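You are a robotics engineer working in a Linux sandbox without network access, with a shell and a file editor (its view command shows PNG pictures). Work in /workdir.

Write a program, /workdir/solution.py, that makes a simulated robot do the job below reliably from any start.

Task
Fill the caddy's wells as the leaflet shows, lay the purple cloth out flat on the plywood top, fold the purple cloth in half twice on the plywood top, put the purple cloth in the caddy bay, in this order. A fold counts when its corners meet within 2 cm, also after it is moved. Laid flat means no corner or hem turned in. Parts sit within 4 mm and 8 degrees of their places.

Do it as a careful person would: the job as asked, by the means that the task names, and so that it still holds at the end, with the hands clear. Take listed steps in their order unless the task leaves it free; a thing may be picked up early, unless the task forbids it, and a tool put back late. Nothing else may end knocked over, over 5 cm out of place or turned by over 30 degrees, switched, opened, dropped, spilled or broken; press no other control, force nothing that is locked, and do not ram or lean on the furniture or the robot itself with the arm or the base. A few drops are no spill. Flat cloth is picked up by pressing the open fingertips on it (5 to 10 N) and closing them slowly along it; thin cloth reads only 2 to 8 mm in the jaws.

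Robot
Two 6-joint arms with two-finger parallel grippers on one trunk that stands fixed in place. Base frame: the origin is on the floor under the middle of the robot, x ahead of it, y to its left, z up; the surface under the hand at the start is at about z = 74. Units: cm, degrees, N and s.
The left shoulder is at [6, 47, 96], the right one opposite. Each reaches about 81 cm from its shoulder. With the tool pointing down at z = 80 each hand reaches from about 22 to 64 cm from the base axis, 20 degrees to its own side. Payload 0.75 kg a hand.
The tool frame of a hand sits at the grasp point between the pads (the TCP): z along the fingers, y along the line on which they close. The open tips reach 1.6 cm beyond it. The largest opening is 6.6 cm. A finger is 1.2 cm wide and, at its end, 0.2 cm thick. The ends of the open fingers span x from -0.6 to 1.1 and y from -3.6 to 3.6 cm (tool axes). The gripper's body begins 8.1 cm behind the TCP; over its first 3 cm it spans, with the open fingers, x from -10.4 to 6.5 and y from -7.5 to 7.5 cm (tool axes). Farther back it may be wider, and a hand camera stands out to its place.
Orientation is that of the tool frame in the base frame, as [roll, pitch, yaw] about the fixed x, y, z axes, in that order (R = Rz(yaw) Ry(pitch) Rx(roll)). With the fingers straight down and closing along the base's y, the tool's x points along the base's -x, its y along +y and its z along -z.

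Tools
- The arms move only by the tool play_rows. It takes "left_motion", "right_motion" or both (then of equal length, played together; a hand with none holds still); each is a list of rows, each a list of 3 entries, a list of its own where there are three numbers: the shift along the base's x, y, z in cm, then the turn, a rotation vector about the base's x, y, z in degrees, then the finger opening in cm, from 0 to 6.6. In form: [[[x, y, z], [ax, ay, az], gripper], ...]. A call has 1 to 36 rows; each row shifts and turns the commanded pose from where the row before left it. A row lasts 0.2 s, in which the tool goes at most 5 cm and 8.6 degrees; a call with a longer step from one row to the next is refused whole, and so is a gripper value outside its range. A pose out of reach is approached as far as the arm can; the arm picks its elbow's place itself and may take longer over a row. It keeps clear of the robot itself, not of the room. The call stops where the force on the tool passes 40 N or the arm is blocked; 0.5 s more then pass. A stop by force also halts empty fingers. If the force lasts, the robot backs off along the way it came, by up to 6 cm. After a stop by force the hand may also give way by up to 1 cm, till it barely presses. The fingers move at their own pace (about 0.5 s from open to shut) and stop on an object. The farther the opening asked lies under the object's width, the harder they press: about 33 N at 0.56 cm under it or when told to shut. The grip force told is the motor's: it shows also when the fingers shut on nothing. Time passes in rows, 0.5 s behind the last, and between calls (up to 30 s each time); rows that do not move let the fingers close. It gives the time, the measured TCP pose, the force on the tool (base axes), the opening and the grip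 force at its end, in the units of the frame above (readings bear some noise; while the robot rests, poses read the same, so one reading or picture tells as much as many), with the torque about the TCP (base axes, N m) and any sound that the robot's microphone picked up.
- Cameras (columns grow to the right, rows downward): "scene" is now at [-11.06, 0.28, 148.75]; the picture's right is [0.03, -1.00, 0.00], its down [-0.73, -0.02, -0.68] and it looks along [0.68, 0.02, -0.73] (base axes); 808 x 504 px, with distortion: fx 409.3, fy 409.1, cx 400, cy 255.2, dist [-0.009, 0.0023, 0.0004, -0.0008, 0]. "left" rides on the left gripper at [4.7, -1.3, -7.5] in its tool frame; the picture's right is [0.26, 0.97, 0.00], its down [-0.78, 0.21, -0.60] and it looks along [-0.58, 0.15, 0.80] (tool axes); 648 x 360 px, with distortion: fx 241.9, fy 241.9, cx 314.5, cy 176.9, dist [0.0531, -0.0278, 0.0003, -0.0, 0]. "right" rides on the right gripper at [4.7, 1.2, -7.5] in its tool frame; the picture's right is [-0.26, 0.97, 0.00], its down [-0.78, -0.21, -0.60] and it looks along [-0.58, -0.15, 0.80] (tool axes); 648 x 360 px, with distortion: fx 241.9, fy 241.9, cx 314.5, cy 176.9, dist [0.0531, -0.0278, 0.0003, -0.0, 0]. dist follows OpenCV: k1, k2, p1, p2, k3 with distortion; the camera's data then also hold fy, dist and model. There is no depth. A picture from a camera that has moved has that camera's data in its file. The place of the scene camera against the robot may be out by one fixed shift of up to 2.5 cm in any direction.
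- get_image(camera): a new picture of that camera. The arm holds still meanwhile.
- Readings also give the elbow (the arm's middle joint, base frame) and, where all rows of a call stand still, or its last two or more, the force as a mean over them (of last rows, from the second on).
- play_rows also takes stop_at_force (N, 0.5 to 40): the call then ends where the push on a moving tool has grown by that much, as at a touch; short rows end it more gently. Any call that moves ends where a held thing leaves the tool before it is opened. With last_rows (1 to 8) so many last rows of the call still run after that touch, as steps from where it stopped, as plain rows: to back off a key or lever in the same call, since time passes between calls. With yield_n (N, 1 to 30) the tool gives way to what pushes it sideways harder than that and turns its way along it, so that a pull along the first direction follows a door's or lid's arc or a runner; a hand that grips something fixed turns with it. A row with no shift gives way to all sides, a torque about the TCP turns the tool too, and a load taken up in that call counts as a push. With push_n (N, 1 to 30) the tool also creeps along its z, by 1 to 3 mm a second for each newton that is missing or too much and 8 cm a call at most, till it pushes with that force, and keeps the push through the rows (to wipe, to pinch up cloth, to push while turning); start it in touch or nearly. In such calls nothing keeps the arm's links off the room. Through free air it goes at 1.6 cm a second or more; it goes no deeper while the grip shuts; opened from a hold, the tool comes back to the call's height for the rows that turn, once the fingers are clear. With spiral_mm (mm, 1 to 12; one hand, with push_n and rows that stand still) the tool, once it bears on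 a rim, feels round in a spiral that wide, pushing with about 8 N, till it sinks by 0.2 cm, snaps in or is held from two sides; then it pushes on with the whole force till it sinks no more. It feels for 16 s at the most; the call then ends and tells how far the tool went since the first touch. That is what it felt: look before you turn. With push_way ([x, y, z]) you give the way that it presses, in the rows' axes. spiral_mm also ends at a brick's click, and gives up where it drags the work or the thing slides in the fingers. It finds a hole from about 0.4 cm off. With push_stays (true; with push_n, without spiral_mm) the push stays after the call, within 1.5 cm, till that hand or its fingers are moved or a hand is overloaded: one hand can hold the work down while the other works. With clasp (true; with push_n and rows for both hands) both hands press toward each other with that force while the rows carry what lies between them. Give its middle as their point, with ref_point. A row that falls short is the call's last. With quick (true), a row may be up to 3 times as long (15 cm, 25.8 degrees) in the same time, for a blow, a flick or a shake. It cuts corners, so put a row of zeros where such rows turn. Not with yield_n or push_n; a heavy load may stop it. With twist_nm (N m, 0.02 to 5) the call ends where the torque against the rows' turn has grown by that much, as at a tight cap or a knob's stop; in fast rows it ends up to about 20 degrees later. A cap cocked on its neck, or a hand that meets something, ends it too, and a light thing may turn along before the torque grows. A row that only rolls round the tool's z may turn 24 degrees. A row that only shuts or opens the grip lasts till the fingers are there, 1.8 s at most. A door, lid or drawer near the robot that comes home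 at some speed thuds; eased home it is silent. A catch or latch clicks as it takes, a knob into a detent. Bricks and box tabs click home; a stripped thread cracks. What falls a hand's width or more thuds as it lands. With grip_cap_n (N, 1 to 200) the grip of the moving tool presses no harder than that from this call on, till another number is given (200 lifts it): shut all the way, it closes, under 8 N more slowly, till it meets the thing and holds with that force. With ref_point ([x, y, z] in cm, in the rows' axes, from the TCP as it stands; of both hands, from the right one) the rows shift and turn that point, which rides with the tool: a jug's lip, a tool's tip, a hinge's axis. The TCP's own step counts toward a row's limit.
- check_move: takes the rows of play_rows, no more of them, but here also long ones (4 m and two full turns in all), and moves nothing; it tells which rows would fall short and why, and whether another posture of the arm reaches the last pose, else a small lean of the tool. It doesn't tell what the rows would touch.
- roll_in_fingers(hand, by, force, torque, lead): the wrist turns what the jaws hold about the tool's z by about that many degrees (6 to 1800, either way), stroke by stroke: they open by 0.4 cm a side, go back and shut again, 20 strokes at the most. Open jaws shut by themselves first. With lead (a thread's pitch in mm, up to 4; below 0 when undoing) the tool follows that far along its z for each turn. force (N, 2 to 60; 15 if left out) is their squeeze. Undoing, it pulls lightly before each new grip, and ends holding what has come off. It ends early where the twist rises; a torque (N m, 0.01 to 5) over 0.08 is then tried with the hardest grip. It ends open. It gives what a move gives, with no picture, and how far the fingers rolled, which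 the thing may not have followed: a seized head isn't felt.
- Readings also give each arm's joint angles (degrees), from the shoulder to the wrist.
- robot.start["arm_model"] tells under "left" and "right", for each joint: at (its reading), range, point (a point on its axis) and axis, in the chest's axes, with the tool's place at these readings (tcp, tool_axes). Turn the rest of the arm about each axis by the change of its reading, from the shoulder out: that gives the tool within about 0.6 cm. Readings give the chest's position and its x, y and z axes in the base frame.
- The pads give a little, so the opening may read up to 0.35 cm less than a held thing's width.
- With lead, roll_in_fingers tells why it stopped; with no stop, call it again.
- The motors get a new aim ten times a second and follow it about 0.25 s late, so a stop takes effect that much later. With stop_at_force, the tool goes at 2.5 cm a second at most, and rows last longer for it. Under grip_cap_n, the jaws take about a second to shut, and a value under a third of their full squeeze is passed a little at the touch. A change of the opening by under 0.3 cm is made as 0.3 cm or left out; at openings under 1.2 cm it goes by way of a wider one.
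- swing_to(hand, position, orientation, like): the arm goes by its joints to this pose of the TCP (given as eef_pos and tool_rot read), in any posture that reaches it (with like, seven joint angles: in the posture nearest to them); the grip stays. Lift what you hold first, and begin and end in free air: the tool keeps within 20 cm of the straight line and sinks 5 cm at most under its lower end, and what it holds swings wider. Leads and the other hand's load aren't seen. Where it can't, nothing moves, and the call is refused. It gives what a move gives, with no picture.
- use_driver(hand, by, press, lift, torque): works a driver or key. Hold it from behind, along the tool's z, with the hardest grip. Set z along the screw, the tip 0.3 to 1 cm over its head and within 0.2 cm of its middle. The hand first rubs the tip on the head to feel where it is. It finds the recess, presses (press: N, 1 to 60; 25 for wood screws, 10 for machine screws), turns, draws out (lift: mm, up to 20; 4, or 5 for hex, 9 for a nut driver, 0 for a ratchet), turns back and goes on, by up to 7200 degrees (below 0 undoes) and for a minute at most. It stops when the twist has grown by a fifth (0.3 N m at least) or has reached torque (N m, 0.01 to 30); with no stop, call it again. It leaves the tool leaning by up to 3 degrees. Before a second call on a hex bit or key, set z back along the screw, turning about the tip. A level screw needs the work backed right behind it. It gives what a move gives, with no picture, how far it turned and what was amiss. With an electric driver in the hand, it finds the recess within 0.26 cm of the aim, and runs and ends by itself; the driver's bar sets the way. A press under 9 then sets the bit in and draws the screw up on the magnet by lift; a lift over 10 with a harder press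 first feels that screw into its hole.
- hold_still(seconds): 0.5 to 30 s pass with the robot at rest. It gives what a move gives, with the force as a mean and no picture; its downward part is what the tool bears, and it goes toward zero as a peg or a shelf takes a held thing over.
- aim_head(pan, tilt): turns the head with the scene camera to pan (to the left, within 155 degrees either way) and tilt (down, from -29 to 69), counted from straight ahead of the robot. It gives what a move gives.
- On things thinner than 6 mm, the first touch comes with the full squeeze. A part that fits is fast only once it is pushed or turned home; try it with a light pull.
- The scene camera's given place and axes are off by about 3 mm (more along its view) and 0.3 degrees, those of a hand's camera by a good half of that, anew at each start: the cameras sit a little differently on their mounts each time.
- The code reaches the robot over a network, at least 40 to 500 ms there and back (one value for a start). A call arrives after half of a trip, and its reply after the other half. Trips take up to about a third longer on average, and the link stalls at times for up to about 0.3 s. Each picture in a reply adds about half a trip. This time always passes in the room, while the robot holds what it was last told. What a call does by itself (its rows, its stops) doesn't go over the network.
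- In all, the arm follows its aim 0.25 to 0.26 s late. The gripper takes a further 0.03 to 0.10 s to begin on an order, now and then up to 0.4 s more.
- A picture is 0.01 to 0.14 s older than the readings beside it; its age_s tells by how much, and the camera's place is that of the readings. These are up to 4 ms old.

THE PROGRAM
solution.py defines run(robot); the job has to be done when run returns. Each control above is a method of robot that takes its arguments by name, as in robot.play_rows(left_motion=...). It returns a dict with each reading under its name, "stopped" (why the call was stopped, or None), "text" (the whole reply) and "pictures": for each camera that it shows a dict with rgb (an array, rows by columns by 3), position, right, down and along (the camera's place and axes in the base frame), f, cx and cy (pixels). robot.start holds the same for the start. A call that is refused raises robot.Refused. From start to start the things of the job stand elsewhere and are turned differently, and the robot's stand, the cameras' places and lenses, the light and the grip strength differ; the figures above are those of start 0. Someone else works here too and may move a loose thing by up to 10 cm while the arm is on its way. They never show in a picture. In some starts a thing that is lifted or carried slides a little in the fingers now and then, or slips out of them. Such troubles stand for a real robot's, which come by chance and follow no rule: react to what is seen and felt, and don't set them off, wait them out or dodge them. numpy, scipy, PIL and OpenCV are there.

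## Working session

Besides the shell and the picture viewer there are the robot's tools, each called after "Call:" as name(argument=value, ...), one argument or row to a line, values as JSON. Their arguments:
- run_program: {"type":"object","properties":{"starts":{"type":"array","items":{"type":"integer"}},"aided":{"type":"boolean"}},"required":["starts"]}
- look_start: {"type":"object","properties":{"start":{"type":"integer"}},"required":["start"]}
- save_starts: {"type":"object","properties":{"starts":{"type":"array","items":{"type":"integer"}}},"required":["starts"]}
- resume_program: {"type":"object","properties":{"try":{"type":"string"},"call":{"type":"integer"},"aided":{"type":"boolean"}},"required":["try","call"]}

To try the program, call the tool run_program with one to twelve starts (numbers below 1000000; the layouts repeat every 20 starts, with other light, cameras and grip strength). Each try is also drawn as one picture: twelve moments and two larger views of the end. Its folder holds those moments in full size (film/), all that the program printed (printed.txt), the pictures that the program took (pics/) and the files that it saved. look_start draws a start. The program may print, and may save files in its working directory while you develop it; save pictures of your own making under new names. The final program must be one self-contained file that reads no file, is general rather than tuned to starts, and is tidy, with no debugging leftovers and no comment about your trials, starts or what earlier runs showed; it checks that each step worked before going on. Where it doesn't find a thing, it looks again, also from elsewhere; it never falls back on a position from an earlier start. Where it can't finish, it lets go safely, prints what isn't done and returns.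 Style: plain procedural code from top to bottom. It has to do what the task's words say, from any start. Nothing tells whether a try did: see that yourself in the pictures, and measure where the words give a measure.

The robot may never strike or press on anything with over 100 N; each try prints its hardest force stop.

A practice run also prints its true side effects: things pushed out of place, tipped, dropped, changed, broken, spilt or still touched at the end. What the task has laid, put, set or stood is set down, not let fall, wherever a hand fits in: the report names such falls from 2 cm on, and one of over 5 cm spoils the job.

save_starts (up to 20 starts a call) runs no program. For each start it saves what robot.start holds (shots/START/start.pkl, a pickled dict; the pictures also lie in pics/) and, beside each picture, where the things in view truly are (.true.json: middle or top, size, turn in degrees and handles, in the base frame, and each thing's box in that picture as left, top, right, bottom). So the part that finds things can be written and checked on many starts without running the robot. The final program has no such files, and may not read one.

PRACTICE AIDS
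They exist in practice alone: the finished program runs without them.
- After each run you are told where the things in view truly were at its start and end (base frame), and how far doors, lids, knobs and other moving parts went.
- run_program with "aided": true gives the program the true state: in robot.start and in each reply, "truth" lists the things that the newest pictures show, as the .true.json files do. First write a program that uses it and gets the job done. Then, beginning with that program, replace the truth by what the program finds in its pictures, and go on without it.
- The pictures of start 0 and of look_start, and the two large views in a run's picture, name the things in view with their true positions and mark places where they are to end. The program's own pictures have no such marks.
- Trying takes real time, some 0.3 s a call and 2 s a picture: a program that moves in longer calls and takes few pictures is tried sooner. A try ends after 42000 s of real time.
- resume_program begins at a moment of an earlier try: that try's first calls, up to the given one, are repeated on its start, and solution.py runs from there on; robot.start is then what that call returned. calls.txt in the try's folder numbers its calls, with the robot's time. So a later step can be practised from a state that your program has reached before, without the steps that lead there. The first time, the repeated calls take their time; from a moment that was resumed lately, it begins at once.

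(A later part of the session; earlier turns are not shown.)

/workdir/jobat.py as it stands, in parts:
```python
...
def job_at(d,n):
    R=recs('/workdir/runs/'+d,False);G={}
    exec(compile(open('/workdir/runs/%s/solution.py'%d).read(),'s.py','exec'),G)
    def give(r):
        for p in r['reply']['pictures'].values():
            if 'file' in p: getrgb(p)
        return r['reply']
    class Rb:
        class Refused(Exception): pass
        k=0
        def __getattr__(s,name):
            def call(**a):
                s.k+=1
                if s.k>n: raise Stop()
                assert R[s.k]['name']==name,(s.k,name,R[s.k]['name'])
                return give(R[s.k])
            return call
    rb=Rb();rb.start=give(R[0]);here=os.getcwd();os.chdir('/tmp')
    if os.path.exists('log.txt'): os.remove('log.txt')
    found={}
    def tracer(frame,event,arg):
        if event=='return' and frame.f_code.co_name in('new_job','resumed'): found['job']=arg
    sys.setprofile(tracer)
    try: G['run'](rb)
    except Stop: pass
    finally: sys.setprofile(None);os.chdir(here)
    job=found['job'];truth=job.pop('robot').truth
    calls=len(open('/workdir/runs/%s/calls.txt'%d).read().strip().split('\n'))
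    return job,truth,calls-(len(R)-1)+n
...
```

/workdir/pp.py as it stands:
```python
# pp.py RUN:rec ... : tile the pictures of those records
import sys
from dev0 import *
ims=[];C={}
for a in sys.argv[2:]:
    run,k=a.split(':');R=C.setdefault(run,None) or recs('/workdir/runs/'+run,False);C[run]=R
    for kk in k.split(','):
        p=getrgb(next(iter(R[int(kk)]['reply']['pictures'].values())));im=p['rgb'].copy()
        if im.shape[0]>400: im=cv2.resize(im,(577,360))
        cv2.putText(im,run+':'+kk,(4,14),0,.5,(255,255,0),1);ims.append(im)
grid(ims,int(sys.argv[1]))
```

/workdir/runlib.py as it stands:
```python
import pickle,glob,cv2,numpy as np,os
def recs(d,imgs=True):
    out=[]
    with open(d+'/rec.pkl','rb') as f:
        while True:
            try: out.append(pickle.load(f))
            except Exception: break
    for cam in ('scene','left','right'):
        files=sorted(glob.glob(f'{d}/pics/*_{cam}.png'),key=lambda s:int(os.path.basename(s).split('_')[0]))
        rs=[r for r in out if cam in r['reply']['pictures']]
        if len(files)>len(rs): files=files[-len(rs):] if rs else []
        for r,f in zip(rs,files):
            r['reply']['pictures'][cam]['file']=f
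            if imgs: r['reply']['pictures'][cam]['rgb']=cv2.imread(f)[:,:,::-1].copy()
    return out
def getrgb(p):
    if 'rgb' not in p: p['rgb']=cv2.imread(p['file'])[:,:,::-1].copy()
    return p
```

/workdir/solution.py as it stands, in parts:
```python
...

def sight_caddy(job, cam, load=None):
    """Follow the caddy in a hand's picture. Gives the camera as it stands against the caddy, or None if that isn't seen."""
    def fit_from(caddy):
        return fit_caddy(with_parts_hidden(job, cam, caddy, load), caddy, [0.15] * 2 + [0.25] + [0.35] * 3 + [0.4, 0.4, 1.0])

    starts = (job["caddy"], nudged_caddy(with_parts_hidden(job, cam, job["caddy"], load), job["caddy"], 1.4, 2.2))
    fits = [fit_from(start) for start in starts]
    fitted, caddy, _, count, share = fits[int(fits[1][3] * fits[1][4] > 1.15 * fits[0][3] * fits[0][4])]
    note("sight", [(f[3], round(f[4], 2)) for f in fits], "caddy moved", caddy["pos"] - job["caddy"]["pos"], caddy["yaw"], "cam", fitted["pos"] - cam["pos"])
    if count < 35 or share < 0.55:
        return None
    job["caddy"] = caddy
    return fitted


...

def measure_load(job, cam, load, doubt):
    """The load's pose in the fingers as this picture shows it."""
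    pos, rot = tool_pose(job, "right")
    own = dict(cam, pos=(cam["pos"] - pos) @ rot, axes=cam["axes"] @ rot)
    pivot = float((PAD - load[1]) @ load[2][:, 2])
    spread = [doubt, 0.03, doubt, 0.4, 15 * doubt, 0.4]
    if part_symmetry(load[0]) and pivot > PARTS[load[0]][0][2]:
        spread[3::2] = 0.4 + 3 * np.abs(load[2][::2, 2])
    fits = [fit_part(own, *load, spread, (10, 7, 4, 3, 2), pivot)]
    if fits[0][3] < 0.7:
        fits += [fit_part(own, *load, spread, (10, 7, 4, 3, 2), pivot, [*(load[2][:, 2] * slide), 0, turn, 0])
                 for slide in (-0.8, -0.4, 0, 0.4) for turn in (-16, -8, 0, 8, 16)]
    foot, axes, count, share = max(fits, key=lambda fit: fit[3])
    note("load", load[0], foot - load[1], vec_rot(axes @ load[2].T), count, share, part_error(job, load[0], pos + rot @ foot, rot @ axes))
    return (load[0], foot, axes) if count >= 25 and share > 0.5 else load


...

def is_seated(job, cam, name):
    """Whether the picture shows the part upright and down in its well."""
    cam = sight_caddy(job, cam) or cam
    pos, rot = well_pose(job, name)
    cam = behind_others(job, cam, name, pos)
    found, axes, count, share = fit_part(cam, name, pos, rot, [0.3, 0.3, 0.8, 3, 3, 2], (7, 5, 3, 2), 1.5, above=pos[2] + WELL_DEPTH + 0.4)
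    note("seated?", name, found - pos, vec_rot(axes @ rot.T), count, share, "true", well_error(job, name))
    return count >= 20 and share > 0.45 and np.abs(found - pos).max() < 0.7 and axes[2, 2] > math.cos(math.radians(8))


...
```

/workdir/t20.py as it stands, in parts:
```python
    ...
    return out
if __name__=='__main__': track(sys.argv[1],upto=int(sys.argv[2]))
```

```bash
cd /workdir && cat exp_m1.py; head -60 runs/022_start*/log.txt | cut -c1-200 | head -70
```

```text
def run(robot):
    robot = _Spy(robot)
    job = new_job(robot)
    idx = int(abs(robot.start['right_eef_pos'][0] * 100 + robot.start['left_eef_pos'][1] * 100)) % 6
    P, az, tilt = [((58, -8, 91), 30, 30), ((57, -16, 91), 30, 12), ((56, -23, 91), 90, 0), ((47, -8, 91), 0, 8), ((42, -20, 91), -60, 0), ((63, -4, 91), 35, 40)][idx]
    P = np.array(P, float); R = tool_rot(az, tilt)
    move_together(job, {'left': [(PARK['left'], tool_rot(0))], 'right': [(P + 6 * UP, R)]}, step=4.8, turn=8, rest=2)
    u = unit((P - SHOULDER['right']) * [1, 1, 0]); v = np.cross(UP, u); B = np.array([u, v, UP])
    def rep(tag):
        a = job['right']
        note(tag, 'aim', B @ (a['aim'][0] - P), 'err', B @ (a['read'][0] - a['aim'][0]), 'rot', B @ vec_rot(a['read'][1] @ a['aim'][1].T), 'dq', a['q'] - inverse('right', *a['aim']), 'F', B @ a['force'])
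    def go(tag, offs, **k):
        move(job, 'right', [(P + np.array(o) @ B, R) for o in offs], **k); rep(tag)
    note('pose', idx, inverse('right', P, R)); rep('high')
    go('down', [(0, 0, 0)], step=1.5, rest=2)
    for s in (1, 1, 3):
        take_readings(job, robot.hold_still(seconds=s)); rep('hold')
    for _ in range(3): go('bob', [(0, 0, 2.5), (0, 0, 2.5), (0, 0, 0)], step=1.3, rest=2)
    for x in (.2, .4, .6, .8, .6, .4, .2, 0, -.2, -.4, 0): go('rad', [(x, 0, 0)], rest=1)
    for x in (.2, .4, .6, .4, .2, 0, -.2, -.4, 0): go('tan', [(0, x, 0)], rest=1)
    for a, b in ((0, 0), (.3, 0), (-.3, 0), (0, .3), (0, -.3), (0, 0)):
        go('diag', [(a, b + 1, 2.5), (a, b + 1, 2.5), (a, b, 1.2), (a, b, 0)], step=1.3, rest=2)
    for a, b in ((0, 0), (.3, .3), (0, 0)):
        go('dither', [(a + s, b + s, 0) for s in (1, 1, -.8, -.8, .6, .6, -.4, -.4, .2, .2, 0)], rest=2)
    go('up', [(0, 0, 4), (0, 0, 4), (0, 0, 2)], step=1.3, rest=2)
    for z in (1.5, 1, .5, 0, -.5, -1): go('slow', [(0, 0, z)], rest=1)
    go('up', [(0, 0, 4), (0, 0, 4), (0, 0, 2)], step=1.3, rest=2)
    go('guard', [(0, 0, -2)], step=0.4, rest=1, stop_at_force=4)
    go('up', [(0, 0, 4), (0, 0, 4), (0, 0, 2)], step=1.3, rest=0)
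    go('yield', [(0, 0, -2)], step=0.4, rest=1, yield_n=2)
    go('up', [(0, 0, 4), (0, 0, 4), (0, 0, 2)], step=1.3, rest=2)
    play(job, 'right', still_rows(6.6, 6), push_n=4, push_way=[0, 0, -1]); rep('push')
    go('up', [(0, 0, 4), (0, 0, 4), (0, 0, 2)], step=1.3, rest=2)
    go('up', [(0, 0, 4), (0, 0, 4), (0, 0, 2)], step=1.3, rest=2)
==> runs/022_start0/log.txt <==
[1 3 6] pose 1 [31.39, 45.51, 48.66, -0.3, 73.83, 1.44]
[1 3 6] high aim [0.0, 0.0, 6.0] err [-0.15, -0.18, -0.18] rot [0.5, 0.39, -0.4] dq [-0.33, -0.18, 0.64, 0.48, -0.07, 0.14] F [-24.01, -0.03, -6.2]
[2 6 10] down aim [0.0, 0.0, 0.0] err [-0.18, -0.18, -1.44] rot [0.42, 1.39, -0.02] dq [-0.34, 1.26, 0.23, 0.5, -0.1, -0.36] F [25.21, -0.11, 0.3]
[3 7 13] hold aim [0.0, 0.0, 0.0] err [-0.2, -0.18, -1.43] rot [0.42, 1.39, -0.02] dq [-0.33, 1.19, 0.34, 0.5, -0.14, -0.36] F [23.37, -0.63, 0.7]
[4 9 17] hold aim [0.0, 0.0, 0.0] err [-0.21, -0.18, -1.41] rot [0.42, 1.39, -0.02] dq [-0.33, 1.16, 0.37, 0.49, -0.13, -0.36] F [20.58, -0.22, 0.0]
[5 12 26] hold aim [0.0, 0.0, 0.0] err [-0.2, -0.14, -1.36] rot [0.42, 1.29, -0.02] dq [-0.3, 1.06, 0.46, 0.49, -0.23, -0.32] F [17.56, -0.38, -0.7]
[6 14 30] bob aim [0.0, 0.0, 0.0] err [-0.2, -0.14, -1.37] rot [0.42, 1.29, 0.08] dq [-0.3, 1.06, 0.48, 0.51, -0.25, -0.43] F [14.15, 0.18, -1.4]
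[7 16 35] bob aim [0.0, 0.0, 0.0] err [-0.14, -0.15, -1.14] rot [0.42, 1.09, 0.08] dq [-0.31, 0.99, 0.19, 0.5, -0.09, -0.44] F [19.21, 0.03, 1.4]
[8 19 39] bob aim [0.0, 0.0, 0.0] err [-0.05, -0.12, -0.94] rot [0.41, 0.79, 0.08] dq [-0.28, 0.9, 0.02, 0.49, -0.13, -0.4] F [17.97, -0.27, 1.9]
[9 20 42] rad aim [0.2, -0.0, -0.0] err [-0.28, -0.11, -0.93] rot [0.41, 0.89, 0.08] dq [-0.27, 0.28, 1.14, 0.49, -0.53, -0.39] F [-9.21, 0.45, -3.2]
[10 21 44] rad aim [0.4, 0.0, 0.0] err [-0.24, -0.13, -0.27] rot [0.4, 0.29, 0.08] dq [-0.28, -0.39, 1.2, 0.48, -0.52, -0.4] F [-22.14, -0.23, -2.6]
[11 22 46] rad aim [0.6, 0.0, -0.0] err [-0.2, -0.11, -0.27] rot [0.4, 0.29, 0.08] dq [-0.25, -0.28, 1.0, 0.47, -0.43, -0.37] F [-23.71, -0.69, -2.4]
[12 23 49] rad aim [0.8, -0.0, 0.0] err [-0.26, -0.11, -0.27] rot [0.4, 0.29, 0.18] dq [-0.26, -0.5, 1.42, 0.5, -0.63, -0.47] F [-23.7, -0.1, -1.6]
[13 24 51] rad aim [0.6, 0.0, -0.0] err [-0.06, -0.11, -0.39] rot [0.4, 0.39, 0.18] dq [-0.26, 0.32, 0.1, 0.5, -0.02, -0.48] F [12.62, -1.0, 2.7]
[14 25 54] rad aim [0.4, 0.0, 0.0] err [-0.1, -0.1, -1.06] rot [0.41, 0.99, 0.18] dq [-0.26, 0.99, 0.05, 0.51, -0.05, -0.48] F [21.06, -0.4, 2.2]
[15 26 56] rad aim [0.2, -0.0, -0.0] err [-0.19, -0.09, -1.74] rot [0.43, 1.59, 0.18] dq [-0.25, 1.51, 0.29, 0.52, -0.22, -0.48] F [27.58, 0.32, -1.1]
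[16 27 58] rad aim [0.0, 0.0, 0.0] err [-0.19, -0.07, -1.74] rot [0.43, 1.69, 0.18] dq [-0.23, 1.62, 0.09, 0.52, -0.02, -0.47] F [27.71, -0.23, 0.3]
[17 28 60] rad aim [-0.2, 0.0, 0.0] err [-0.19, -0.08, -1.68] rot [0.43, 1.59, 0.18] dq [-0.25, 1.52, 0.19, 0.52, -0.12, -0.48] F [26.98, 0.1, -0.5]
[18 29 62] rad aim [-0.4, -0.0, -0.0] err [-0.24, -0.05, -1.62] rot [0.42, 1.49, 0.18] dq [-0.21, 1.27, 0.57, 0.52, -0.34, -0.45] F [26.9, 0.74, -0.5]
[19 30 65] rad aim [0.0, 0.0, 0.0] err [-0.36, -0.06, -0.85] rot [0.41, 0.89, 0.18] dq [-0.22, 0.03, 1.46, 0.5, -0.6, -0.45] F [-15.22, -1.16, -3.7]
[20 31 67] tan aim [0.0, 0.2, 0.0] err [-0.33, -0.06, -0.74] rot [0.41, 0.69, 0.28] dq [-0.23, -0.09, 1.5, 0.52, -0.71, -0.56] F [-15.57, 0.57, -4.1]
[21 32 69] tan aim [-0.0, 0.4, -0.0] err [-0.26, -0.16, -0.65] rot [0.41, 0.69, 0.28] dq [-0.33, 0.06, 1.03, 0.55, -0.41, -0.67] F [-17.15, -0.69, -3.3]
[22 33 71] tan aim [0.0, 0.6, -0.0] err [-0.25, -0.07, -0.62] rot [0.5, 0.69, 0.3] dq [-0.27, 0.08, 0.94, 0.64, -0.34, -0.64] F [-13.89, -0.33, -1.7]
[23 34 73] tan aim [-0.0, 0.4, -0.0] err [-0.18, 0.12, -0.43] rot [0.5, 0.49, 0.3] dq [-0.08, 0.06, 0.64, 0.59, -0.22, -0.43] F [-19.52, -0.54, -3.7]
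[24 36 76] tan aim [0.0, 0.2, 0.0] err [-0.17, 0.13, -0.43] rot [0.5, 0.49, 0.2] dq [-0.06, 0.07, 0.62, 0.57, -0.21, -0.31] F [-12.57, 0.5, -1.3]
[25 37 78] tan aim [0.0, 0.0, 0.0] err [-0.15, 0.15, -0.41] rot [0.4, 0.39, 0.18] dq [0.0, 0.03, 0.67, 0.45, -0.31, -0.22] F [-8.45, 0.34, -0.8]
[26 38 80] tan aim [-0.0, -0.2, -0.0] err [-0.18, 0.09, -0.41] rot [0.4, 0.39, 0.18] dq [-0.06, -0.06, 0.84, 0.46, -0.39, -0.29] F [-8.78, -0.4, -0.5]
[27 39 82] tan aim [0.0, -0.4, 0.0] err [-0.15, 0.12, -0.41] rot [0.3, 0.39, 0.16] dq [0.0, 0.05, 0.64, 0.34, -0.3, -0.19] F [0.62, 0.44, 0.2]
[28 40 84] tan aim [0.0, 0.0, 0.0] err [-0.17, -0.12, -0.42] rot [0.3, 0.39, 0.26] dq [-0.25, -0.0, 0.76, 0.42, -0.36, -0.56] F [4.06, -0.25, 0.8]
[29 42 89] diag aim [0.0, 0.0, 0.0] err [-0.15, 0.04, -0.41] rot [0.3, 0.39, 0.16] dq [-0.07, 0.05, 0.64, 0.36, -0.3, -0.27] F [11.26, -0.53, 3.9]
[30 45 94] diag aim [0.3, 0.0, 0.0] err [-0.16, -0.02, 0.03] rot [0.29, -0.21, 0.16] dq [-0.13, -0.72, 1.32, 0.36, -0.8, -0.32] F [5.62, -0.38, 5.3]
[31 47 98] diag aim [-0.3, 0.0, -0.0] err [-0.37, -0.03, -1.72] rot [0.33, 1.59, 0.16] dq [-0.15, 1.01, 1.22, 0.4, -0.64, -0.36] F [28.25, 0.27, -0.2]
[32 50 103] diag aim [-0.0, 0.3, -0.0] err [-0.15, -0.07, -0.55] rot [0.3, 0.39, 0.06] dq [-0.18, 0.07, 0.86, 0.36, -0.55, -0.28] F [5.36, 1.31, 2.8]
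[33 52 107] diag aim [0.0, -0.3, 0.0] err [-0.07, -0.06, -0.21] rot [0.3, 0.09, 0.16] dq [-0.18, -0.05, 0.49, 0.37, -0.34, -0.37] F [7.73, -0.37, 3.4]
[34 54 111] diag aim [0.0, 0.0, 0.0] err [-0.07, 0.02, -0.26] rot [0.3, 0.19, 0.16] dq [-0.1, 0.04, 0.39, 0.36, -0.24, -0.29] F [7.89, 0.47, 3.5]
[35 58 118] dither aim [0.0, 0.0, 0.0] err [-0.14, 0.06, -0.85] rot [0.41, 0.79, 0.28] dq [-0.1, 0.6, 0.4, 0.5, -0.21, -0.43] F [4.7, -0.16, 0.0]
[36 61 124] dither aim [0.3, 0.3, -0.0] err [-0.09, 0.17, -0.66] rot [0.4, 0.49, 0.38] dq [0.01, 0.37, 0.51, 0.49, -0.39, -0.41] F [12.0, -0.86, 2.0]
[37 64 130] dither aim [0.0, 0.0, 0.0] err [-0.18, 0.15, -1.02] rot [0.41, 0.89, 0.38] dq [-0.02, 0.62, 0.67, 0.5, -0.41, -0.45] F [18.48, 0.94, 2.1]
[38 66 134] up aim [0.0, 0.0, 2.0] err [-0.21, 0.1, -1.22] rot [0.41, 1.09, 0.38] dq [-0.07, 0.64, 1.0, 0.51, -0.55, -0.47] F [19.32, -0.75, 1.9]
[39 68 137] slow aim [0.0, 0.0, 1.5] err [-0.16, 0.07, -1.13] rot [0.41, 0.99, 0.28] dq [-0.09, 0.73, 0.68, 0.49, -0.41, -0.4] F [22.0, -0.38, 2.2]
[40 69 139] slow aim [-0.0, 0.0, 1.0] err [-0.12, 0.06, -0.96] rot [0.41, 0.79, 0.28] dq [-0.1, 0.64, 0.54, 0.49, -0.39, -0.42] F [18.33, -0.26, 2.8]
[41 70 141] slow aim [0.0, 0.0, 0.5] err [-0.18, 0.09, -1.06] rot [0.41, 0.89, 0.28] dq [-0.08, 0.6, 0.8, 0.49, -0.5, -0.4] F [11.15, -0.34, 0.2]
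[42 71 143] slow aim [0.0, 0.0, 0.0] err [-0.1, 0.06, -0.74] rot [0.41, 0.69, 0.28] dq [-0.1, 0.58, 0.25, 0.49, -0.13, -0.43] F [13.98, 0.28, 2.4]
[43 72 145] slow aim [0.0, 0.0, -0.5] err [-0.04, 0.06, -0.51] rot [0.4, 0.39, 0.28] dq [-0.1, 0.41, 0.17, 0.49, -0.18, -0.43] F [13.02, 1.21, 2.6]
[44 73 147] slow aim [0.0, 0.0, -1.0] err [-0.04, 0.08, -0.39] rot [0.4, 0.29, 0.28] dq [-0.07, 0.29, 0.18, 0.49, -0.17, -0.42] F [10.14, 0.51, 3.1]
[45 75 151] up aim [0.0, 0.0, 2.0] err [-0.16, 0.07, -0.99] rot [0.41, 0.89, 0.28] dq [-0.09, 0.56, 0.73, 0.49, -0.4, -0.39] F [16.78, 0.45, 2.6]
[46 78 156] guard aim [-0.0, 0.0, -2.0] err [-0.1, 0.05, -0.15] rot [0.39, 0.09, 0.28] dq [-0.11, -0.14, 0.54, 0.49, -0.31, -0.47] F [8.68, 0.81, 3.5]
[47 81 161] up aim [0.0, 0.0, 2.0] err [-0.2, 0.06, -0.97] rot [0.41, 0.99, 0.28] dq [-0.1, 0.53, 0.73, 0.49, -0.27, -0.4] F [19.69, -0.15, 2.3]
[48 84 166] yield aim [-0.0, 0.0, -2.0] err [-0.22, 0.04, -0.29] rot [0.4, 0.39, 0.28] dq [-0.12, -0.15, 0.78, 0.5, -0.24, -0.48] F [10.77, 0.01, 2.6]
[49 86 171] up aim [0.0, 0.0, 2.0] err [-0.34, 0.06, -1.37] rot [0.42, 1.39, 0.28] dq [-0.11, 0.56, 1.4, 0.5, -0.57, -0.41] F [25.48, -0.04, 1.2]
[50 88 175] push aim [0.0, 0.0, -1.0] err [-0.4, 0.06, 0.0] rot [0.42, 1.29, 0.28] dq [-0.11, 0.1, -0.36, 0.51, 1.55, -0.45] F [23.56, -0.51, 0.9]
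[51 91 179] up aim [0.0, 0.0, 2.0] err [-0.35, 0.07, -0.11] rot [0.42, 1.29, 0.28] dq [-0.09, 0.3, -0.52, 0.5, 1.51, -0.38] F [25.34, 0.87, 2.1]
[52 93 183] up aim [0.0, 0.0, 2.0] err [-0.38, 0.07, -0.14] rot [0.42, 1.39, 0.28] dq [-0.1, 0.32, -0.52, 0.5, 1.58, -0.39] F [25.9, 0.06, 2.8]

==> runs/022_start1/log.txt <==
[1 4 10] pose 5 [37.48, 57.69, 33.54, -2.11, 48.81, 3.29]
[1 4 10] high aim [-1.14, -0.01, 5.68] err [-0.2, 0.27, -0.61] rot [-0.75, 0.43, -0.64] dq [0.62, -0.56, 2.07, -1.73, -1.02, 1.53] F [-26.28, -0.97, -3.8]
[2 6 14] down aim [0.0, 0.0, -0.0] err [-0.23, -0.02, -0.35] rot [-0.76, 0.23, -0.54] dq [0.3, -0.7, 1.94, -1.55, -0.97, 1.23] F [3.08, 0.43, 4.0]
[3 8 19] hold aim [0.0, 0.0, -0.0] err [-0.24, -0.02, -0.41] rot [-0.68, 0.32, -0.58] dq [0.29, -0.63, 1.89, -1.48, -0.88, 1.24] F [0.96, 0.28, 4.6]
[4 9 22] hold aim [0.0, 0.0, -0.0] err [-0.25, -0.02, -0.46] rot [-0.68, 0.32, -0.58] dq [0.29, -0.69, 2.09, -1.48, -1.03, 1.25] F [0.68, 0.74, 3.2]
[5 13 30] hold aim [0.0, 0.0, -0.0] err [-0.26, -0.04, -0.55] rot [-0.68, 0.42, -0.58] dq [0.26, -0.57, 1.99, -1.45, -0.95, 1.22] F [-0.5, -0.5, 3.0]
[6 15 34] bob aim [0.0, 0.0, -0.0] err [-0.09, -0.06, -0.36] rot [-0.76, 0.33, -0.54] dq [0.26, 0.06, 0.45, -1.46, -0.14, 1.1] F [-7.34, -0.1, 3.2]
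[7 17 38] bob aim [0.0, 0.0, -0.0] err [-0.08, -0.06, -0.58] rot [-0.75, 0.43, -0.54] dq [0.25, 0.26, 0.44, -1.45, -0.22, 1.1] F [6.1, 0.78, 3.7]
[8 19 41] bob aim [0.0, 0.0, -0.0] err [-0.22, -0.07, -0.97] rot [-0.74, 0.83, -0.64] dq [0.26, 0.19, 1.14, -1.54, -0.45, 1.26] F [11.0, 0.47, 2.4]
[9 20 44] rad aim [0.15, -0.0, -0.01] err [-0.22, -0.06, -0.62] rot [-0.67, 0.52, -0.58] dq [0.24, -0.29, 1.55, -1.4, -0.68, 1.15] F [-25.58, -0.87, -1.0]
[10 21 46] rad aim [0.15, -0.0, -0.04] err [-0.22, -0.05, -0.59] rot [-0.67, 0.52, -0.58] dq [0.25, -0.3, 1.49, -1.41, -0.62, 1.16] F [-12.82, -0.22, 1.1]
[11 22 48] rad aim [0.16, -0.0, -0.08] err [-0.21, -0.06, -0.66] rot [-0.67, 0.52, -0.58] dq [0.24, -0.23, 1.51, -1.4, -0.71, 1.15] F [-26.0, 0.07, -1.5]
[12 23 50] rad aim [0.16, -0.0, -0.11] err [-0.22, -0.07, -0.89] rot [-0.67, 0.72, -0.57] dq [0.23, 0.01, 1.39, -1.38, -0.63, 1.13] F [9.1, 0.27, 2.9]
[13 24 52] rad aim [0.16, -0.0, -0.08] err [-0.23, -0.07, -0.95] rot [-0.67, 0.72, -0.57] dq [0.23, -0.02, 1.57, -1.39, -0.78, 1.14] F [8.44, 0.4, 2.8]
```

```bash
cd /workdir && cat > t27.py <<'E'
import re,glob,sys,ast,numpy as np
rows=[]
for f in sorted(glob.glob('runs/%s_start*/log.txt'%sys.argv[1])):
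    L=open(f).read().split('\n');name=None;ent=None;n=0
    for i,l in enumerate(L):
        m=re.search(r'\] load (\w+)',l)
        if m: name=m[1]
        if '] entry' in l: ent=l;n+=1
        if 'in by 0.8?' in l:
            v=lambda s:[ast.literal_eval(x) for x in re.findall(r'\[[-\d., e]+\]',s.split('] ',1)[1])]
            e=v(ent);a=v(l);ab=float(l.split('0.8? ')[1].split()[0])
            nxt=next((x for x in L[i+1:i+2] if 'down?' in x),None)
            if len(e)<3 or len(a)<2: continue
            tl=re.search(r'true \(\[.*?\], (-?\d+), (-?\d+)',ent);
            rows.append((name,f.split('_start')[1].split('/')[0],l.split()[0][1:],n,e[0],e[2],int(tl[1]),int(tl[2]),ab,a[1],v(nxt)[1][2] if nxt and len(v(nxt))>1 else None));n=0
print(len(rows))
rows.sort(key=lambda r:(r[0],np.hypot(*r[9][:2])))
for nm in sorted({r[0] for r in rows}):
    R=[r for r in rows if r[0]==nm and np.hypot(*r[5][:2])<1]
    ok=[r for r in R if r[9][2]<2.35];no=[r for r in R if r[9][2]>=2.35]
    print(nm,'in',len(ok),'entry err',sorted(round(np.hypot(*r[5][:2]),2) for r in ok)[-6:],'| blocked',len(no),[(round(np.hypot(*r[5][:2]),2),round(np.hypot(*r[9][:2]),2),r[8]) for r in no][:14])
R=[r for r in rows if np.hypot(*r[5][:2])<1]
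d=np.array([np.array(r[4][:2])-r[5][:2] for r in R]);print('est-true',d.mean(0),d.std(0),np.percentile(np.hypot(*d.T),[50,80,95]),'looks',np.bincount([r[3] for r in R]))
z=np.array([r[4][2]+2.6-r[5][2] for r in R]);print('z',z.mean(),z.std())
print('false blocked',[(r[0],r[1],r[2],r[8],r[9][2]) for r in R if r[8]>=.35 and r[9][2]<2.35])
print('false in',[(r[0],r[1],r[2],r[8],r[9][2],r[10]) for r in R if r[8]<.35 and r[9][2]>=2.35])
print('far off',[(r[0],r[1],r[2],r[5]) for r in rows if np.hypot(*r[5][:2])>=1][:30])
E
python3 t27.py 023
```

```text
358
blue in 19 entry err [np.float64(0.17), np.float64(0.17), np.float64(0.21), np.float64(0.26), np.float64(0.31), np.float64(0.35)] | blocked 3 [(np.float64(0.11), np.float64(0.11), 0.66), (np.float64(0.26), np.float64(0.26), 0.85), (np.float64(0.48), np.float64(0.8), 0.87)]
green in 24 entry err [np.float64(0.17), np.float64(0.17), np.float64(0.2), np.float64(0.21), np.float64(0.21), np.float64(0.24)] | blocked 24 [(np.float64(0.25), np.float64(0.02), 0.54), (np.float64(0.03), np.float64(0.03), 0.59), (np.float64(0.26), np.float64(0.03), 0.57), (np.float64(0.31), np.float64(0.1), 0.5), (np.float64(0.17), np.float64(0.1), 0.7), (np.float64(0.17), np.float64(0.12), 0.43), (np.float64(0.12), np.float64(0.16), 0.55), (np.float64(0.09), np.float64(0.16), 0.5), (np.float64(0.27), np.float64(0.2), 0.42), (np.float64(0.12), np.float64(0.2), 0.73), (np.float64(0.26), np.float64(0.2), 0.5), (np.float64(0.27), np.float64(0.21), 0.51), (np.float64(0.2), np.float64(0.23), 0.69), (np.float64(0.31), np.float64(0.24), 0.57)]
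orange in 25 entry err [np.float64(0.17), np.float64(0.17), np.float64(0.19), np.float64(0.22), np.float64(0.25), np.float64(0.31)] | blocked 33 [(np.float64(0.22), np.float64(0.38), 0.68), (np.float64(0.25), np.float64(0.38), 0.71), (np.float64(0.22), np.float64(0.41), 0.78), (np.float64(0.22), np.float64(0.43), 0.66), (np.float64(0.43), np.float64(0.43), 0.67), (np.float64(0.22), np.float64(0.43), 0.81), (np.float64(0.22), np.float64(0.43), 0.74), (np.float64(0.38), np.float64(0.47), 0.83), (np.float64(0.25), np.float64(0.47), 0.78), (np.float64(0.19), np.float64(0.51), 0.84), (np.float64(0.16), np.float64(0.51), 0.76), (np.float64(0.31), np.float64(0.56), 0.77), (np.float64(0.3), np.float64(0.58), 0.72), (np.float64(0.43), np.float64(0.65), 0.78)]
red in 16 entry err [np.float64(0.23), np.float64(0.23), np.float64(0.31), np.float64(0.32), np.float64(0.33), np.float64(0.39)] | blocked 43 [(np.float64(0.19), np.float64(0.02), 0.58), (np.float64(0.23), np.float64(0.09), 0.71), (np.float64(0.19), np.float64(0.09), 0.74), (np.float64(0.21), np.float64(0.09), 0.45), (np.float64(0.11), np.float64(0.09), 0.42), (np.float64(0.41), np.float64(0.09), 0.7), (np.float64(0.16), np.float64(0.09), 0.61), (np.float64(0.19), np.float64(0.09), 0.35), (np.float64(0.16), np.float64(0.11), 0.76), (np.float64(0.33), np.float64(0.11), 0.99), (np.float64(0.09), np.float64(0.13), 0.74), (np.float64(0.13), np.float64(0.13), 0.85), (np.float64(0.42), np.float64(0.16), 0.73), (np.float64(0.3), np.float64(0.16), 0.73)]
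teal in 43 entry err [np.float64(0.21), np.float64(0.22), np.float64(0.23), np.float64(0.23), np.float64(0.23), np.float64(0.32)] | blocked 27 [(np.float64(0.44), np.float64(0.01), 0.69), (np.float64(0.36), np.float64(0.01), 0.71), (np.float64(0.21), np.float64(0.11), 0.68), (np.float64(0.28), np.float64(0.11), 0.64), (np.float64(0.28), np.float64(0.11), 0.7), (np.float64(0.22), np.float64(0.14), 0.64), (np.float64(0.14), np.float64(0.16), 0.78), (np.float64(0.28), np.float64(0.16), 0.8), (np.float64(0.32), np.float64(0.21), 0.67), (np.float64(0.21), np.float64(0.21), 0.64), (np.float64(0.32), np.float64(0.21), 0.8), (np.float64(0.01), np.float64(0.21), 0.57), (np.float64(0.16), np.float64(0.21), 0.6), (np.float64(0.14), np.float64(0.22), 0.81)]
tin in 25 entry err [np.float64(0.15), np.float64(0.16), np.float64(0.18), np.float64(0.2), np.float64(0.25), np.float64(0.29)] | blocked 4 [(np.float64(0.09), np.float64(0.09), 0.78), (np.float64(0.09), np.float64(0.12), 0.88), (np.float64(0.21), np.float64(0.12), 0.82), (np.float64(0.36), np.float64(0.49), 0.83)]
white in 39 entry err [np.float64(0.28), np.float64(0.29), np.float64(0.68), np.float64(0.77), np.float64(0.77), np.float64(0.97)] | blocked 29 [(np.float64(0.19), np.float64(0.06), 0.53), (np.float64(0.06), np.float64(0.06), 0.53), (np.float64(0.09), np.float64(0.09), 0.23), (np.float64(0.19), np.float64(0.09), 0.81), (np.float64(0.09), np.float64(0.1), 0.0), (np.float64(0.14), np.float64(0.14), 0.35), (np.float64(0.13), np.float64(0.17), 0.58), (np.float64(0.19), np.float64(0.17), 0.76), (np.float64(0.19), np.float64(0.17), 0.74), (np.float64(0.15), np.float64(0.19), 0.72), (np.float64(0.28), np.float64(0.19), 0.72), (np.float64(0.11), np.float64(0.19), 0.79), (np.float64(0.23), np.float64(0.23), 0.74), (np.float64(0.1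), np.float64(0.24), 0.73)]
est-true [ 0.03754237 -0.00502825] [0.1824671  0.15454005] [0.14764823 0.27596587 0.49057386] looks [  0  74 115  81  33  51]
z 0.03621468926553683 0.38534718252980715
false blocked [('blue', '4', '233', 1.34, 0.0), ('blue', '4', '217', 2.12, 0.2), ('blue', '4', '201', 2.25, 0.2), ('red', '4', '556', 0.39, 2.1), ('red', '0', '452', 0.81, 2.3), ('red', '7', '429', 0.67, 2.3), ('red', '7', '440', 0.36, 2.3), ('teal', '5', '895', 0.57, 2.3), ('teal', '5', '881', 0.53, 2.3), ('teal', '5', '909', 0.57, 2.3), ('tin', '18', '82', 0.36, 2.0), ('tin', '18', '69', 0.42, 2.0), ('tin', '37', '39', 0.58, 2.1), ('white', '9', '577', 0.47, 2.2), ('white', '37', '584', 0.35, 1.9), ('white', '4', '758', 0.48, 2.3), ('white', '4', '772', 0.38, 2.3), ('white', '4', '793', 0.38, 2.3), ('white', '4', '768', 0.4, 2.3)]
false in [('green', '4', '355', 0.14, 2.6, 1.9), ('red', '4', '522', 0.05, 2.8, 1.2), ('white', '18', '899', 0.23, 2.5, 2.0), ('white', '18', '926', 0.0, 2.4, 2.3), ('white', '18', '937', 0.08, 2.6, 2.3)]
far off [('orange', '18', '1008', [1.17, 0.35, 4.8]), ('orange', '18', '1056', [0.99, 0.76, 4.8]), ('orange', '18', '1024', [1.08, 0.55, 4.8]), ('white', '4', '779', [-1.07, -0.02, 3.7])]
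```

```bash
cd /workdir && cat > t28.py <<'E'
import re,glob,sys,ast,numpy as np
v=lambda s:[ast.literal_eval(x) for x in re.findall(r'\[[-\d., e]+\]',s.split('] ',1)[1])]
tl=lambda s:re.search(r'true \(\[.*?\], (-?\d+), (-?\d+)',s)
out=[]
for f in sorted(glob.glob('runs/%s_start*/log.txt'%sys.argv[1])):
    L=open(f).read().split('\n');name=None;done=set();k={};g=None
    for i,l in enumerate(L):
        m=re.search(r'\] plan (\w+).*grasp.: \(([\d.]+), (-?\d+), (\d+)',l)
        if m: name=m[1];g=(round(float(m[2]),1),int(m[3]))
        if '] entry' in l: ent=l
        if '] sight ' in l: si=v(l.replace('(','[').replace(')',']'))[0]
        if '] seated?' in l: done.add(name)
        if 'in by 0.8?' in l and name not in done and tl(l) and tl(ent):
            e=v(ent);a=v(l);ab=float(l.split('0.8? ')[1].split()[0]);k[name]=k.get(name,0)+1
            if k[name]<=2: out.append((name,a[1][2]<2.35,'%2s %4s #%d g%s sight%s est %s skew %s true %s t%s y%s -> %s t%s y%s above %.2f'%(f.split('_start')[1].split('/')[0],l.split()[0][1:],k[name],g,si,e[0],np.round(e[1],1).tolist(),e[2],tl(ent)[1],tl(ent)[2],a[1],tl(l)[1],tl(l)[2],ab)))
for nm in ('tin','blue','green','red','teal','white','orange'):
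    print(nm,'in',sum(o[1] for o in out if o[0]==nm),'of',sum(1 for o in out if o[0]==nm))
    for o in out:
        if o[0]==nm and not o[1]: print('  ',o[2])
E
python3 t28.py 023
```

```text
tin in 12 of 14
   39   45 #1 g(4.2, 46) sight[45, 0.92] est [0.06, 0.07, 1.08] skew [-0.0, -0.2, -0.1] true [0.19, 0.08, 3.6] t0 y0 -> [0.09, 0.08, 2.5] t1 y0 above 0.82
    9   59 #1 g(4.2, 46) sight[60, 0.97] est [0.34, -0.28, 0.86] skew [-0.1, 0.1, -0.6] true [0.29, -0.22, 3.4] t0 y0 -> [0.49, -0.02, 2.6] t1 y0 above 0.83
blue in 6 of 7
    9  138 #1 g(6.4, 39) sight[23, 0.7] est [-0.06, -0.04, 1.18] skew [-0.1, -0.0, -0.1] true [-0.01, 0.11, 3.7] t1 y0 -> [-0.01, 0.11, 2.5] t1 y0 above 0.66
green in 10 of 13
    4  279 #1 g(4.4, 0) sight[52, 0.5] est [0.09, -0.05, 0.73] skew [0.1, 0.3, -0.1] true [-0.08, 0.09, 3.4] t5 y0 -> [0.01, 0.2, 2.6] t5 y1 above 0.73
    7  257 #1 g(4.4, -16) sight[48, 0.48] est [0.03, 0.12, 0.68] skew [2.0, 0.3, 0.1] true [-0.0, -0.27, 3.5] t5 y0 -> [0.2, -0.07, 2.5] t4 y0 above 0.51
    7  270 #2 g(4.4, -16) sight[48, 0.49] est [0.06, 0.12, 0.91] skew [1.1, -0.1, 0.2] true [-0.0, -0.17, 3.8] t6 y0 -> [0.1, -0.07, 2.4] t6 y0 above 0.43
red in 5 of 11
   28  378 #1 g(5.0, 46) sight[42, 0.62] est [-0.04, -0.08, 0.78] skew [-0.1, 0.1, 0.4] true [-0.09, 0.08, 3.4] t2 y2 -> [0.01, 0.28, 2.5] t3 y1 above 0.65
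   28  382 #2 g(5.0, 46) sight[39, 0.6] est [0.06, 0.05, 0.9] skew [-0.1, -0.1, -0.1] true [-0.09, 0.28, 3.5] t2 y1 -> [0.02, 0.38, 2.6] t2 y1 above 0.72
    5  542 #1 g(5.0, -16) sight[109, 0.78] est [0.11, 0.01, 1.03] skew [-0.0, -0.2, 0.0] true [-0.02, -0.19, 3.8] t6 y1 -> [-0.03, -0.09, 2.4] t6 y1 above 0.35
    5  553 #2 g(5.0, -16) sight[86, 0.64] est [-0.08, 0.07, 0.94] skew [0.1, 0.1, 0.1] true [-0.23, 0.0, 3.6] t1 y1 -> [-0.13, 0.2, 2.5] t1 y0 above 0.57
    7  351 #1 g(5.0, -16) sight[100, 0.75] est [-0.08, -0.11, 0.76] skew [-0.2, 0.1, -0.0] true [-0.11, -0.31, 3.5] t5 y0 -> [-0.01, -0.21, 2.4] t5 y-1 above 0.51
    7  358 #2 g(5.0, -16) sight[98, 0.74] est [0.01, 0.03, 0.72] skew [-0.2, -0.0, -0.0] true [-0.01, -0.21, 3.5] t6 y-1 -> [0.09, -0.01, 2.4] t5 y-1 above 0.45
teal in 12 of 13
   11  487 #1 g(5.2, 24) sight[152, 0.86] est [-0.07, 0.0, 0.78] skew [-0.1, 0.2, -0.3] true [-0.21, 0.01, 3.3] t2 y0 -> [-0.01, 0.11, 2.5] t6 y0 above 0.68
white in 13 of 17
    2  767 #1 g(4.0, 0) sight[68, 0.51] est [-0.19, 0.18, 0.79] skew [0.2, 0.1, 0.2] true [-0.41, -0.06, 3.6] t2 y0 -> [-0.41, 0.04, 2.6] t1 y0 above 0.58
   39  647 #1 g(4.0, 8) sight[49, 0.56] est [0.13, 0.04, 1.19] skew [0.3, -0.4, 0.2] true [0.13, 0.06, 3.7] t1 y0 -> [0.23, 0.06, 2.5] t1 y0 above 0.83
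    5  998 #1 g(4.0, 0) sight[85, 0.67] est [0.06, -0.0, 0.83] skew [0.4, 0.2, 0.2] true [0.09, 0.04, 3.4] t0 y0 -> [0.19, 0.14, 2.5] t1 y0 above 0.73
    9  561 #1 g(4.0, 8) sight[105, 0.65] est [0.11, -0.08, 1.07] skew [0.4, 0.0, 0.1] true [0.09, -0.06, 3.6] t0 y0 -> [0.19, 0.04, 2.5] t1 y0 above 0.79
orange in 7 of 14
   18  992 #1 g(6.2, 0) sight[72, 0.69] est [0.77, 0.21, 2.65] skew [-0.1, -0.6, 0.2] true [0.87, 0.26, 4.8] t3 y0 -> [1.59, 0.83, 4.9] t12 y0 above 3.63
   18 1008 #2 g(6.2, 0) sight[79, 0.68] est [0.98, 0.36, 2.61] skew [1.2, -1.7, -0.4] true [1.17, 0.35, 4.8] t2 y0 -> [1.79, 0.93, 4.8] t7 y0 above 3.55
    2  948 #1 g(4.0, -8) sight[30, 0.56] est [0.03, -0.06, 0.69] skew [-0.2, 0.4, -0.2] true [0.19, 0.03, 3.3] t0 y0 -> [0.39, 0.33, 2.6] t0 y0 above 0.84
   28  736 #1 g(6.2, 46) sight[170, 0.68] est [0.1, 0.03, 0.97] skew [0.5, -0.2, 0.1] true [0.33, 0.3, 3.5] t3 y0 -> [0.53, 0.5, 2.6] t4 y0 above 0.80
   28  740 #2 g(6.2, 46) sight[182, 0.69] est [-0.07, 0.08, 0.95] skew [0.4, -0.3, -0.2] true [0.03, 0.31, 3.4] t3 y0 -> [0.23, 0.51, 2.6] t3 y0 above 0.77
    7  908 #1 g(4.0, 0) sight[85, 0.62] est [0.1, -0.03, 1.0] skew [0.4, -0.3, -0.2] true [0.16, 0.15, 3.7] t7 y0 -> [0.15, 0.35, 2.6] t5 y0 above 0.68
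    7  915 #2 g(4.0, 0) sight[84, 0.62] est [0.06, -0.03, 0.94] skew [-0.0, -0.1, -0.2] true [0.16, 0.15, 3.6] t4 y0 -> [0.25, 0.35, 2.6] t5 y0 above 0.66
```

```bash
cd /workdir && awk -F'[][ ]' '$2>=238 && $2<=262' runs/023_start7/log.txt | grep -v "search" | cut -c1-200; awk -F'[][ ]' '$2>=330 && $2<=352' runs/023_start7/log.txt | grep -v "search" | cut -c1-200; python3 - <<'E'
from dev0 import *
R=recs('runs/023_start7',False)
print([(k,r['name'][:3]) for k,r in enumerate(R) if 238<k<258 or 335<k<352])
E
```

```text
[238 421 1476] closed 3.66 3.8
[239 423 1485] withdrawn [-0.11, 0.11, -0.25]
[241 426 1500] load green [0.08, -0.01, 0.04] [-0.94, 0.87, -0.34] 63 0.72 ([0.13, 0.1, -0.0], 1, 0)
[241 426 1500] sight [(91, 0.78), (85, 0.75)] caddy moved [-0.14, 0.0, 0.0] 0.33 cam [0.02, -0.0, -0.02]
[244 430 1517] load green [0.18, 0.02, 0.05] [-0.16, 1.3, -0.33] 60 0.69 ([0.01, 0.12, 0.03], 1, 1)
[244 430 1517] sight [(52, 0.51), (51, 0.5)] caddy moved [0.11, 0.0, 0.0] -0.5 cam [-0.01, -0.0, 0.02]
[244 430 1517] entry [0.41, 0.11, 1.12] [1.41, 0.0, 0.15] true ([0.4, -0.07, 3.7], 1, 0, 'caddy', [36.1, -4.9], -90.0)
[247 433 1532] load green [0.13, 0.08, 0.08] [-0.54, 1.28, -0.31] 65 0.75 ([-0.01, 0.14, -0.07], 2, 0)
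[247 433 1532] sight [(51, 0.49), (52, 0.5)] caddy moved [0.1, -0.02, 0.0] -0.49 cam [-0.01, 0.0, -0.0]
[247 433 1532] entry [0.15, 0.12, 0.72] [1.37, -0.65, 0.09] true ([0.1, -0.07, 3.4], 2, 0, 'caddy', [36.1, -4.9], -90.0)
[250 436 1547] load green [0.11, -0.03, 0.11] [0.14, 1.18, -0.02] 56 0.64 ([-0.01, 0.25, -0.13], 4, 1)
[250 436 1548] sight [(47, 0.47), (48, 0.48)] caddy moved [0.12, -0.02, 0.0] -0.48 cam [-0.02, 0.0, 0.01]
[250 436 1548] entry [-0.12, 0.1, 0.76] [0.98, 0.11, 0.2] true ([-0.1, -0.17, 3.5], 4, 0, 'caddy', [36.1, -4.9], -90.0)
[253 440 1561] load green [-0.1, 0.05, -0.04] [-0.27, -0.87, -0.06] 63 0.72 ([0.08, 0.2, -0.17], 5, 1)
[253 440 1562] sight [(46, 0.45), (46, 0.45)] caddy moved [0.12, -0.01, 0.0] -0.52 cam [-0.02, 0.0, 0.01]
[253 440 1562] entry [0.11, 0.14, 1.12] [-0.42, -0.37, -0.25] true ([-0.0, 0.03, 3.9], 5, -1, 'caddy', [36.1, -4.9], -90.0)
[256 443 1577] load green [0.23, -0.01, 0.12] [0.0, 2.1, -0.03] 56 0.65 ([0.05, 0.28, -0.21], 5, 0)
[256 443 1577] sight [(48, 0.48), (45, 0.45)] caddy moved [0.13, -0.01, 0.0] -0.49 cam [-0.02, 0.0, 0.0]
[256 443 1577] entry [0.03, 0.12, 0.68] [1.99, 0.28, 0.1] true ([-0.0, -0.27, 3.5], 5, 0, 'caddy', [36.1, -4.9], -90.0)
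[257 446 1588] in by 0.8? 0.51 [0.0, -0.6, 9.9] true ([0.2, -0.07, 2.5], 4, 0, 'caddy', [36.1, -4.9], -90.0)
[260 449 1602] load green [0.07, 0.0, 0.06] [-0.03, 0.32, -0.06] 52 0.59 ([0.0, 0.26, -0.2], 7, 0)
[260 449 1602] sight [(46, 0.47), (46, 0.47)] caddy moved [0.1, -0.01, 0.0] -0.45 cam [-0.01, 0.0, -0.01]
[260 449 1602] entry [-0.08, 0.15, 0.89] [0.21, -0.22, 0.01] true ([-0.1, -0.07, 3.7], 7, 0, 'caddy', [36.1, -4.9], -90.0)
[331 558 2058] refine red [44.4, -38.29, 74.15] 153.25 (61, 0.7922077922077922) 0.6 0.98
[332 560 2062] arrive [[0.05, 0.01, 0.02]]
[333 560 2064] refine red [44.25, -38.26, 74.27] 153.7 (124, 0.9538461538461539) 0.6 0.98
[333 560 2064] approached red ([-0.07, -0.07, 0.27], 0, 0)
[334 562 2071] at grasp [0.08, 0.0, -0.03] [2.1, 1.0, 3.9]
[335 564 2077] closed 2.54 2.6
[336 566 2086] withdrawn [-0.11, -0.14, -0.24]
[338 572 2111] load red [0.45, 0.03, 0.16] [-0.55, 4.57, -0.13] 46 0.79 ([0.17, 0.27, -0.04], 1, 0)
[338 572 2111] sight [(71, 0.8), (47, 0.53)] caddy moved [-0.02, 0.05, 0.0] -0.08 cam [0.0, -0.01, 0.11]
[341 576 2128] load red [0.01, 0.01, 0.01] [-0.22, 0.11, -0.05] 49 0.8 ([0.15, 0.27, -0.06], 5, 0)
[341 576 2128] sight [(102, 0.73), (95, 0.69)] caddy moved [0.06, 0.07, 0.0] -0.28 cam [-0.01, -0.01, -0.07]
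[341 576 2128] entry [0.26, -0.16, 0.57] [0.09, -0.07, -0.25] true ([0.19, -0.41, 3.3], 5, -1, 'caddy', [36.0, -4.9], -90.0)
[344 579 2140] load red [-0.01, 0.03, 0.0] [-0.18, -0.07, -0.01] 52 0.85 ([0.08, 0.25, -0.05], 4, 0)
[344 579 2141] sight [(99, 0.73), (90, 0.68)] caddy moved [0.01, -0.01, 0.0] -0.33 cam [-0.0, 0.0, -0.08]
[344 579 2141] entry [0.09, 0.25, 1.07] [0.21, -0.27, 0.12] true ([0.09, -0.01, 3.8], 4, 0, 'caddy', [36.0, -4.9], -90.0)
[347 582 2152] load red [0.01, 0.03, 0.01] [-0.19, 0.09, -0.02] 52 0.85 ([0.14, 0.22, -0.02], 5, 1)
[347 582 2152] sight [(101, 0.75), (92, 0.69)] caddy moved [-0.01, -0.01, 0.0] -0.34 cam [0.0, 0.0, -0.1]
[347 582 2152] entry [0.09, -0.19, 0.88] [-0.07, -0.58, -0.12] true ([-0.01, -0.41, 3.6], 5, -1, 'caddy', [36.0, -4.9], -90.0)
[350 585 2165] load red [-0.0, 0.03, -0.0] [-0.16, -0.02, -0.02] 51 0.85 ([0.11, 0.22, -0.06], 5, 0)
[350 585 2165] sight [(100, 0.75), (90, 0.64)] caddy moved [-0.01, -0.0, 0.0] -0.35 cam [0.0, 0.0, -0.08]
[350 585 2165] entry [-0.08, -0.11, 0.76] [-0.22, 0.13, -0.0] true ([-0.11, -0.31, 3.5], 5, 0, 'caddy', [36.0, -4.9], -90.0)
[351 587 2173] in by 0.8? 0.51 [2.2, 2.7, 7.0] true ([-0.01, -0.21, 2.4], 5, -1, 'caddy', [36.0, -4.9], -90.0)
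[(239, 'pla'), (240, 'pla'), (241, 'get'), (242, 'pla'), (243, 'pla'), (244, 'get'), (245, 'pla'), (246, 'pla'), (247, 'get'), (248, 'pla'), (249, 'pla'), (250, 'get'), (251, 'pla'), (252, 'pla'), (253, 'get'), (254, 'pla'), (255, 'pla'), (256, 'get'), (257, 'pla'), (336, 'pla'), (337, 'pla'), (338, 'get'), (339, 'pla'), (340, 'pla'), (341, 'get'), (342, 'pla'), (343, 'pla'), (344, 'get'), (345, 'pla'), (346, 'pla'), (347, 'get'), (348, 'pla'), (349, 'pla'), (350, 'get'), (351, 'pla')]
```

```bash
cd /workdir && cat > capt.py <<'E'
# capt.py RUN... : replay a run offline and pickle the inputs of measure_load / sight_caddy / is_seated / refine_part
import sys,os,pickle,copy,numpy as np
from runlib import *
class Stop(BaseException): pass
def replay(d,hooks,upto=10**9):
    R=recs('/workdir/runs/'+d,False);G={}
    exec(compile(open('/workdir/runs/%s/solution.py'%d).read(),'s.py','exec'),G)
    def give(r):
        for p in r['reply']['pictures'].values():
            if 'file' in p: getrgb(p)
        return r['reply']
    class Rb:
        class Refused(Exception): pass
        k=0
        def __getattr__(s,name):
            def call(**a):
                s.k+=1
                if s.k>min(upto,len(R)-1) or R[s.k]['name']!=name: print(d,'stop at',s.k);raise Stop()
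                for p in R[s.k-1]['reply']['pictures'].values(): p.pop('rgb',None) if s.k>1 else 0
                return give(R[s.k])
            return call
    rb=Rb();rb.start=give(R[0]);here=os.getcwd();os.makedirs('/tmp/rp'+d,exist_ok=True);os.chdir('/tmp/rp'+d)
    if os.path.exists('log.txt'): os.remove('log.txt')
    out=[]
    for n in hooks:
        def wrap(f,n=n):
            def g(job,cam,*a):
                j=copy.deepcopy({k:v for k,v in job.items() if k!='robot'});c={k:v for k,v in cam.items() if k not in('rgb','hidden')}
                r=f(job,cam,*a)
                pic=next(iter(R[rb.k]['reply']['pictures'].values()),{})
                out.append(dict(fn=n,run=d,k=rb.k,job=j,cam=c,file=pic.get('file'),args=a,truth=dict(job['robot'].truth),result=r if n!='sight_caddy' else None))
                return r
            return g
        G[n]=wrap(G[n])
    try: G['run'](rb)
    except Stop: pass
    finally: os.chdir(here)
    return out
if __name__=='__main__':
    for d in sys.argv[1:]:
        pickle.dump(replay(d,('measure_load','sight_caddy','is_seated')),open('tmp/capt_%s.pkl'%d,'wb'))
E
(nohup sh -c 'for s in 7 9 5 28 2 0; do python3 capt.py 023_start$s; done' > tmp/c1.log 2>&1 &) ; (nohup sh -c 'for s in 4 11 39 37 21 18; do python3 capt.py 023_start$s; done' > tmp/c2.log 2>&1 &); python3 pp.py 2 023_start7:338,250 023_start28:736 023_start2:947
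```

```text
Traceback (most recent call last):
  File "/workdir/pp.py", line 8, in <module>
    p=getrgb(next(iter(R[int(kk)]['reply']['pictures'].values())));im=p['rgb'].copy()
             ~~~~^^^^^^^^^^^^^^^^^^^^^^^^^^^^^^^^^^^^^^^^^^^^^^^^
StopIteration
```

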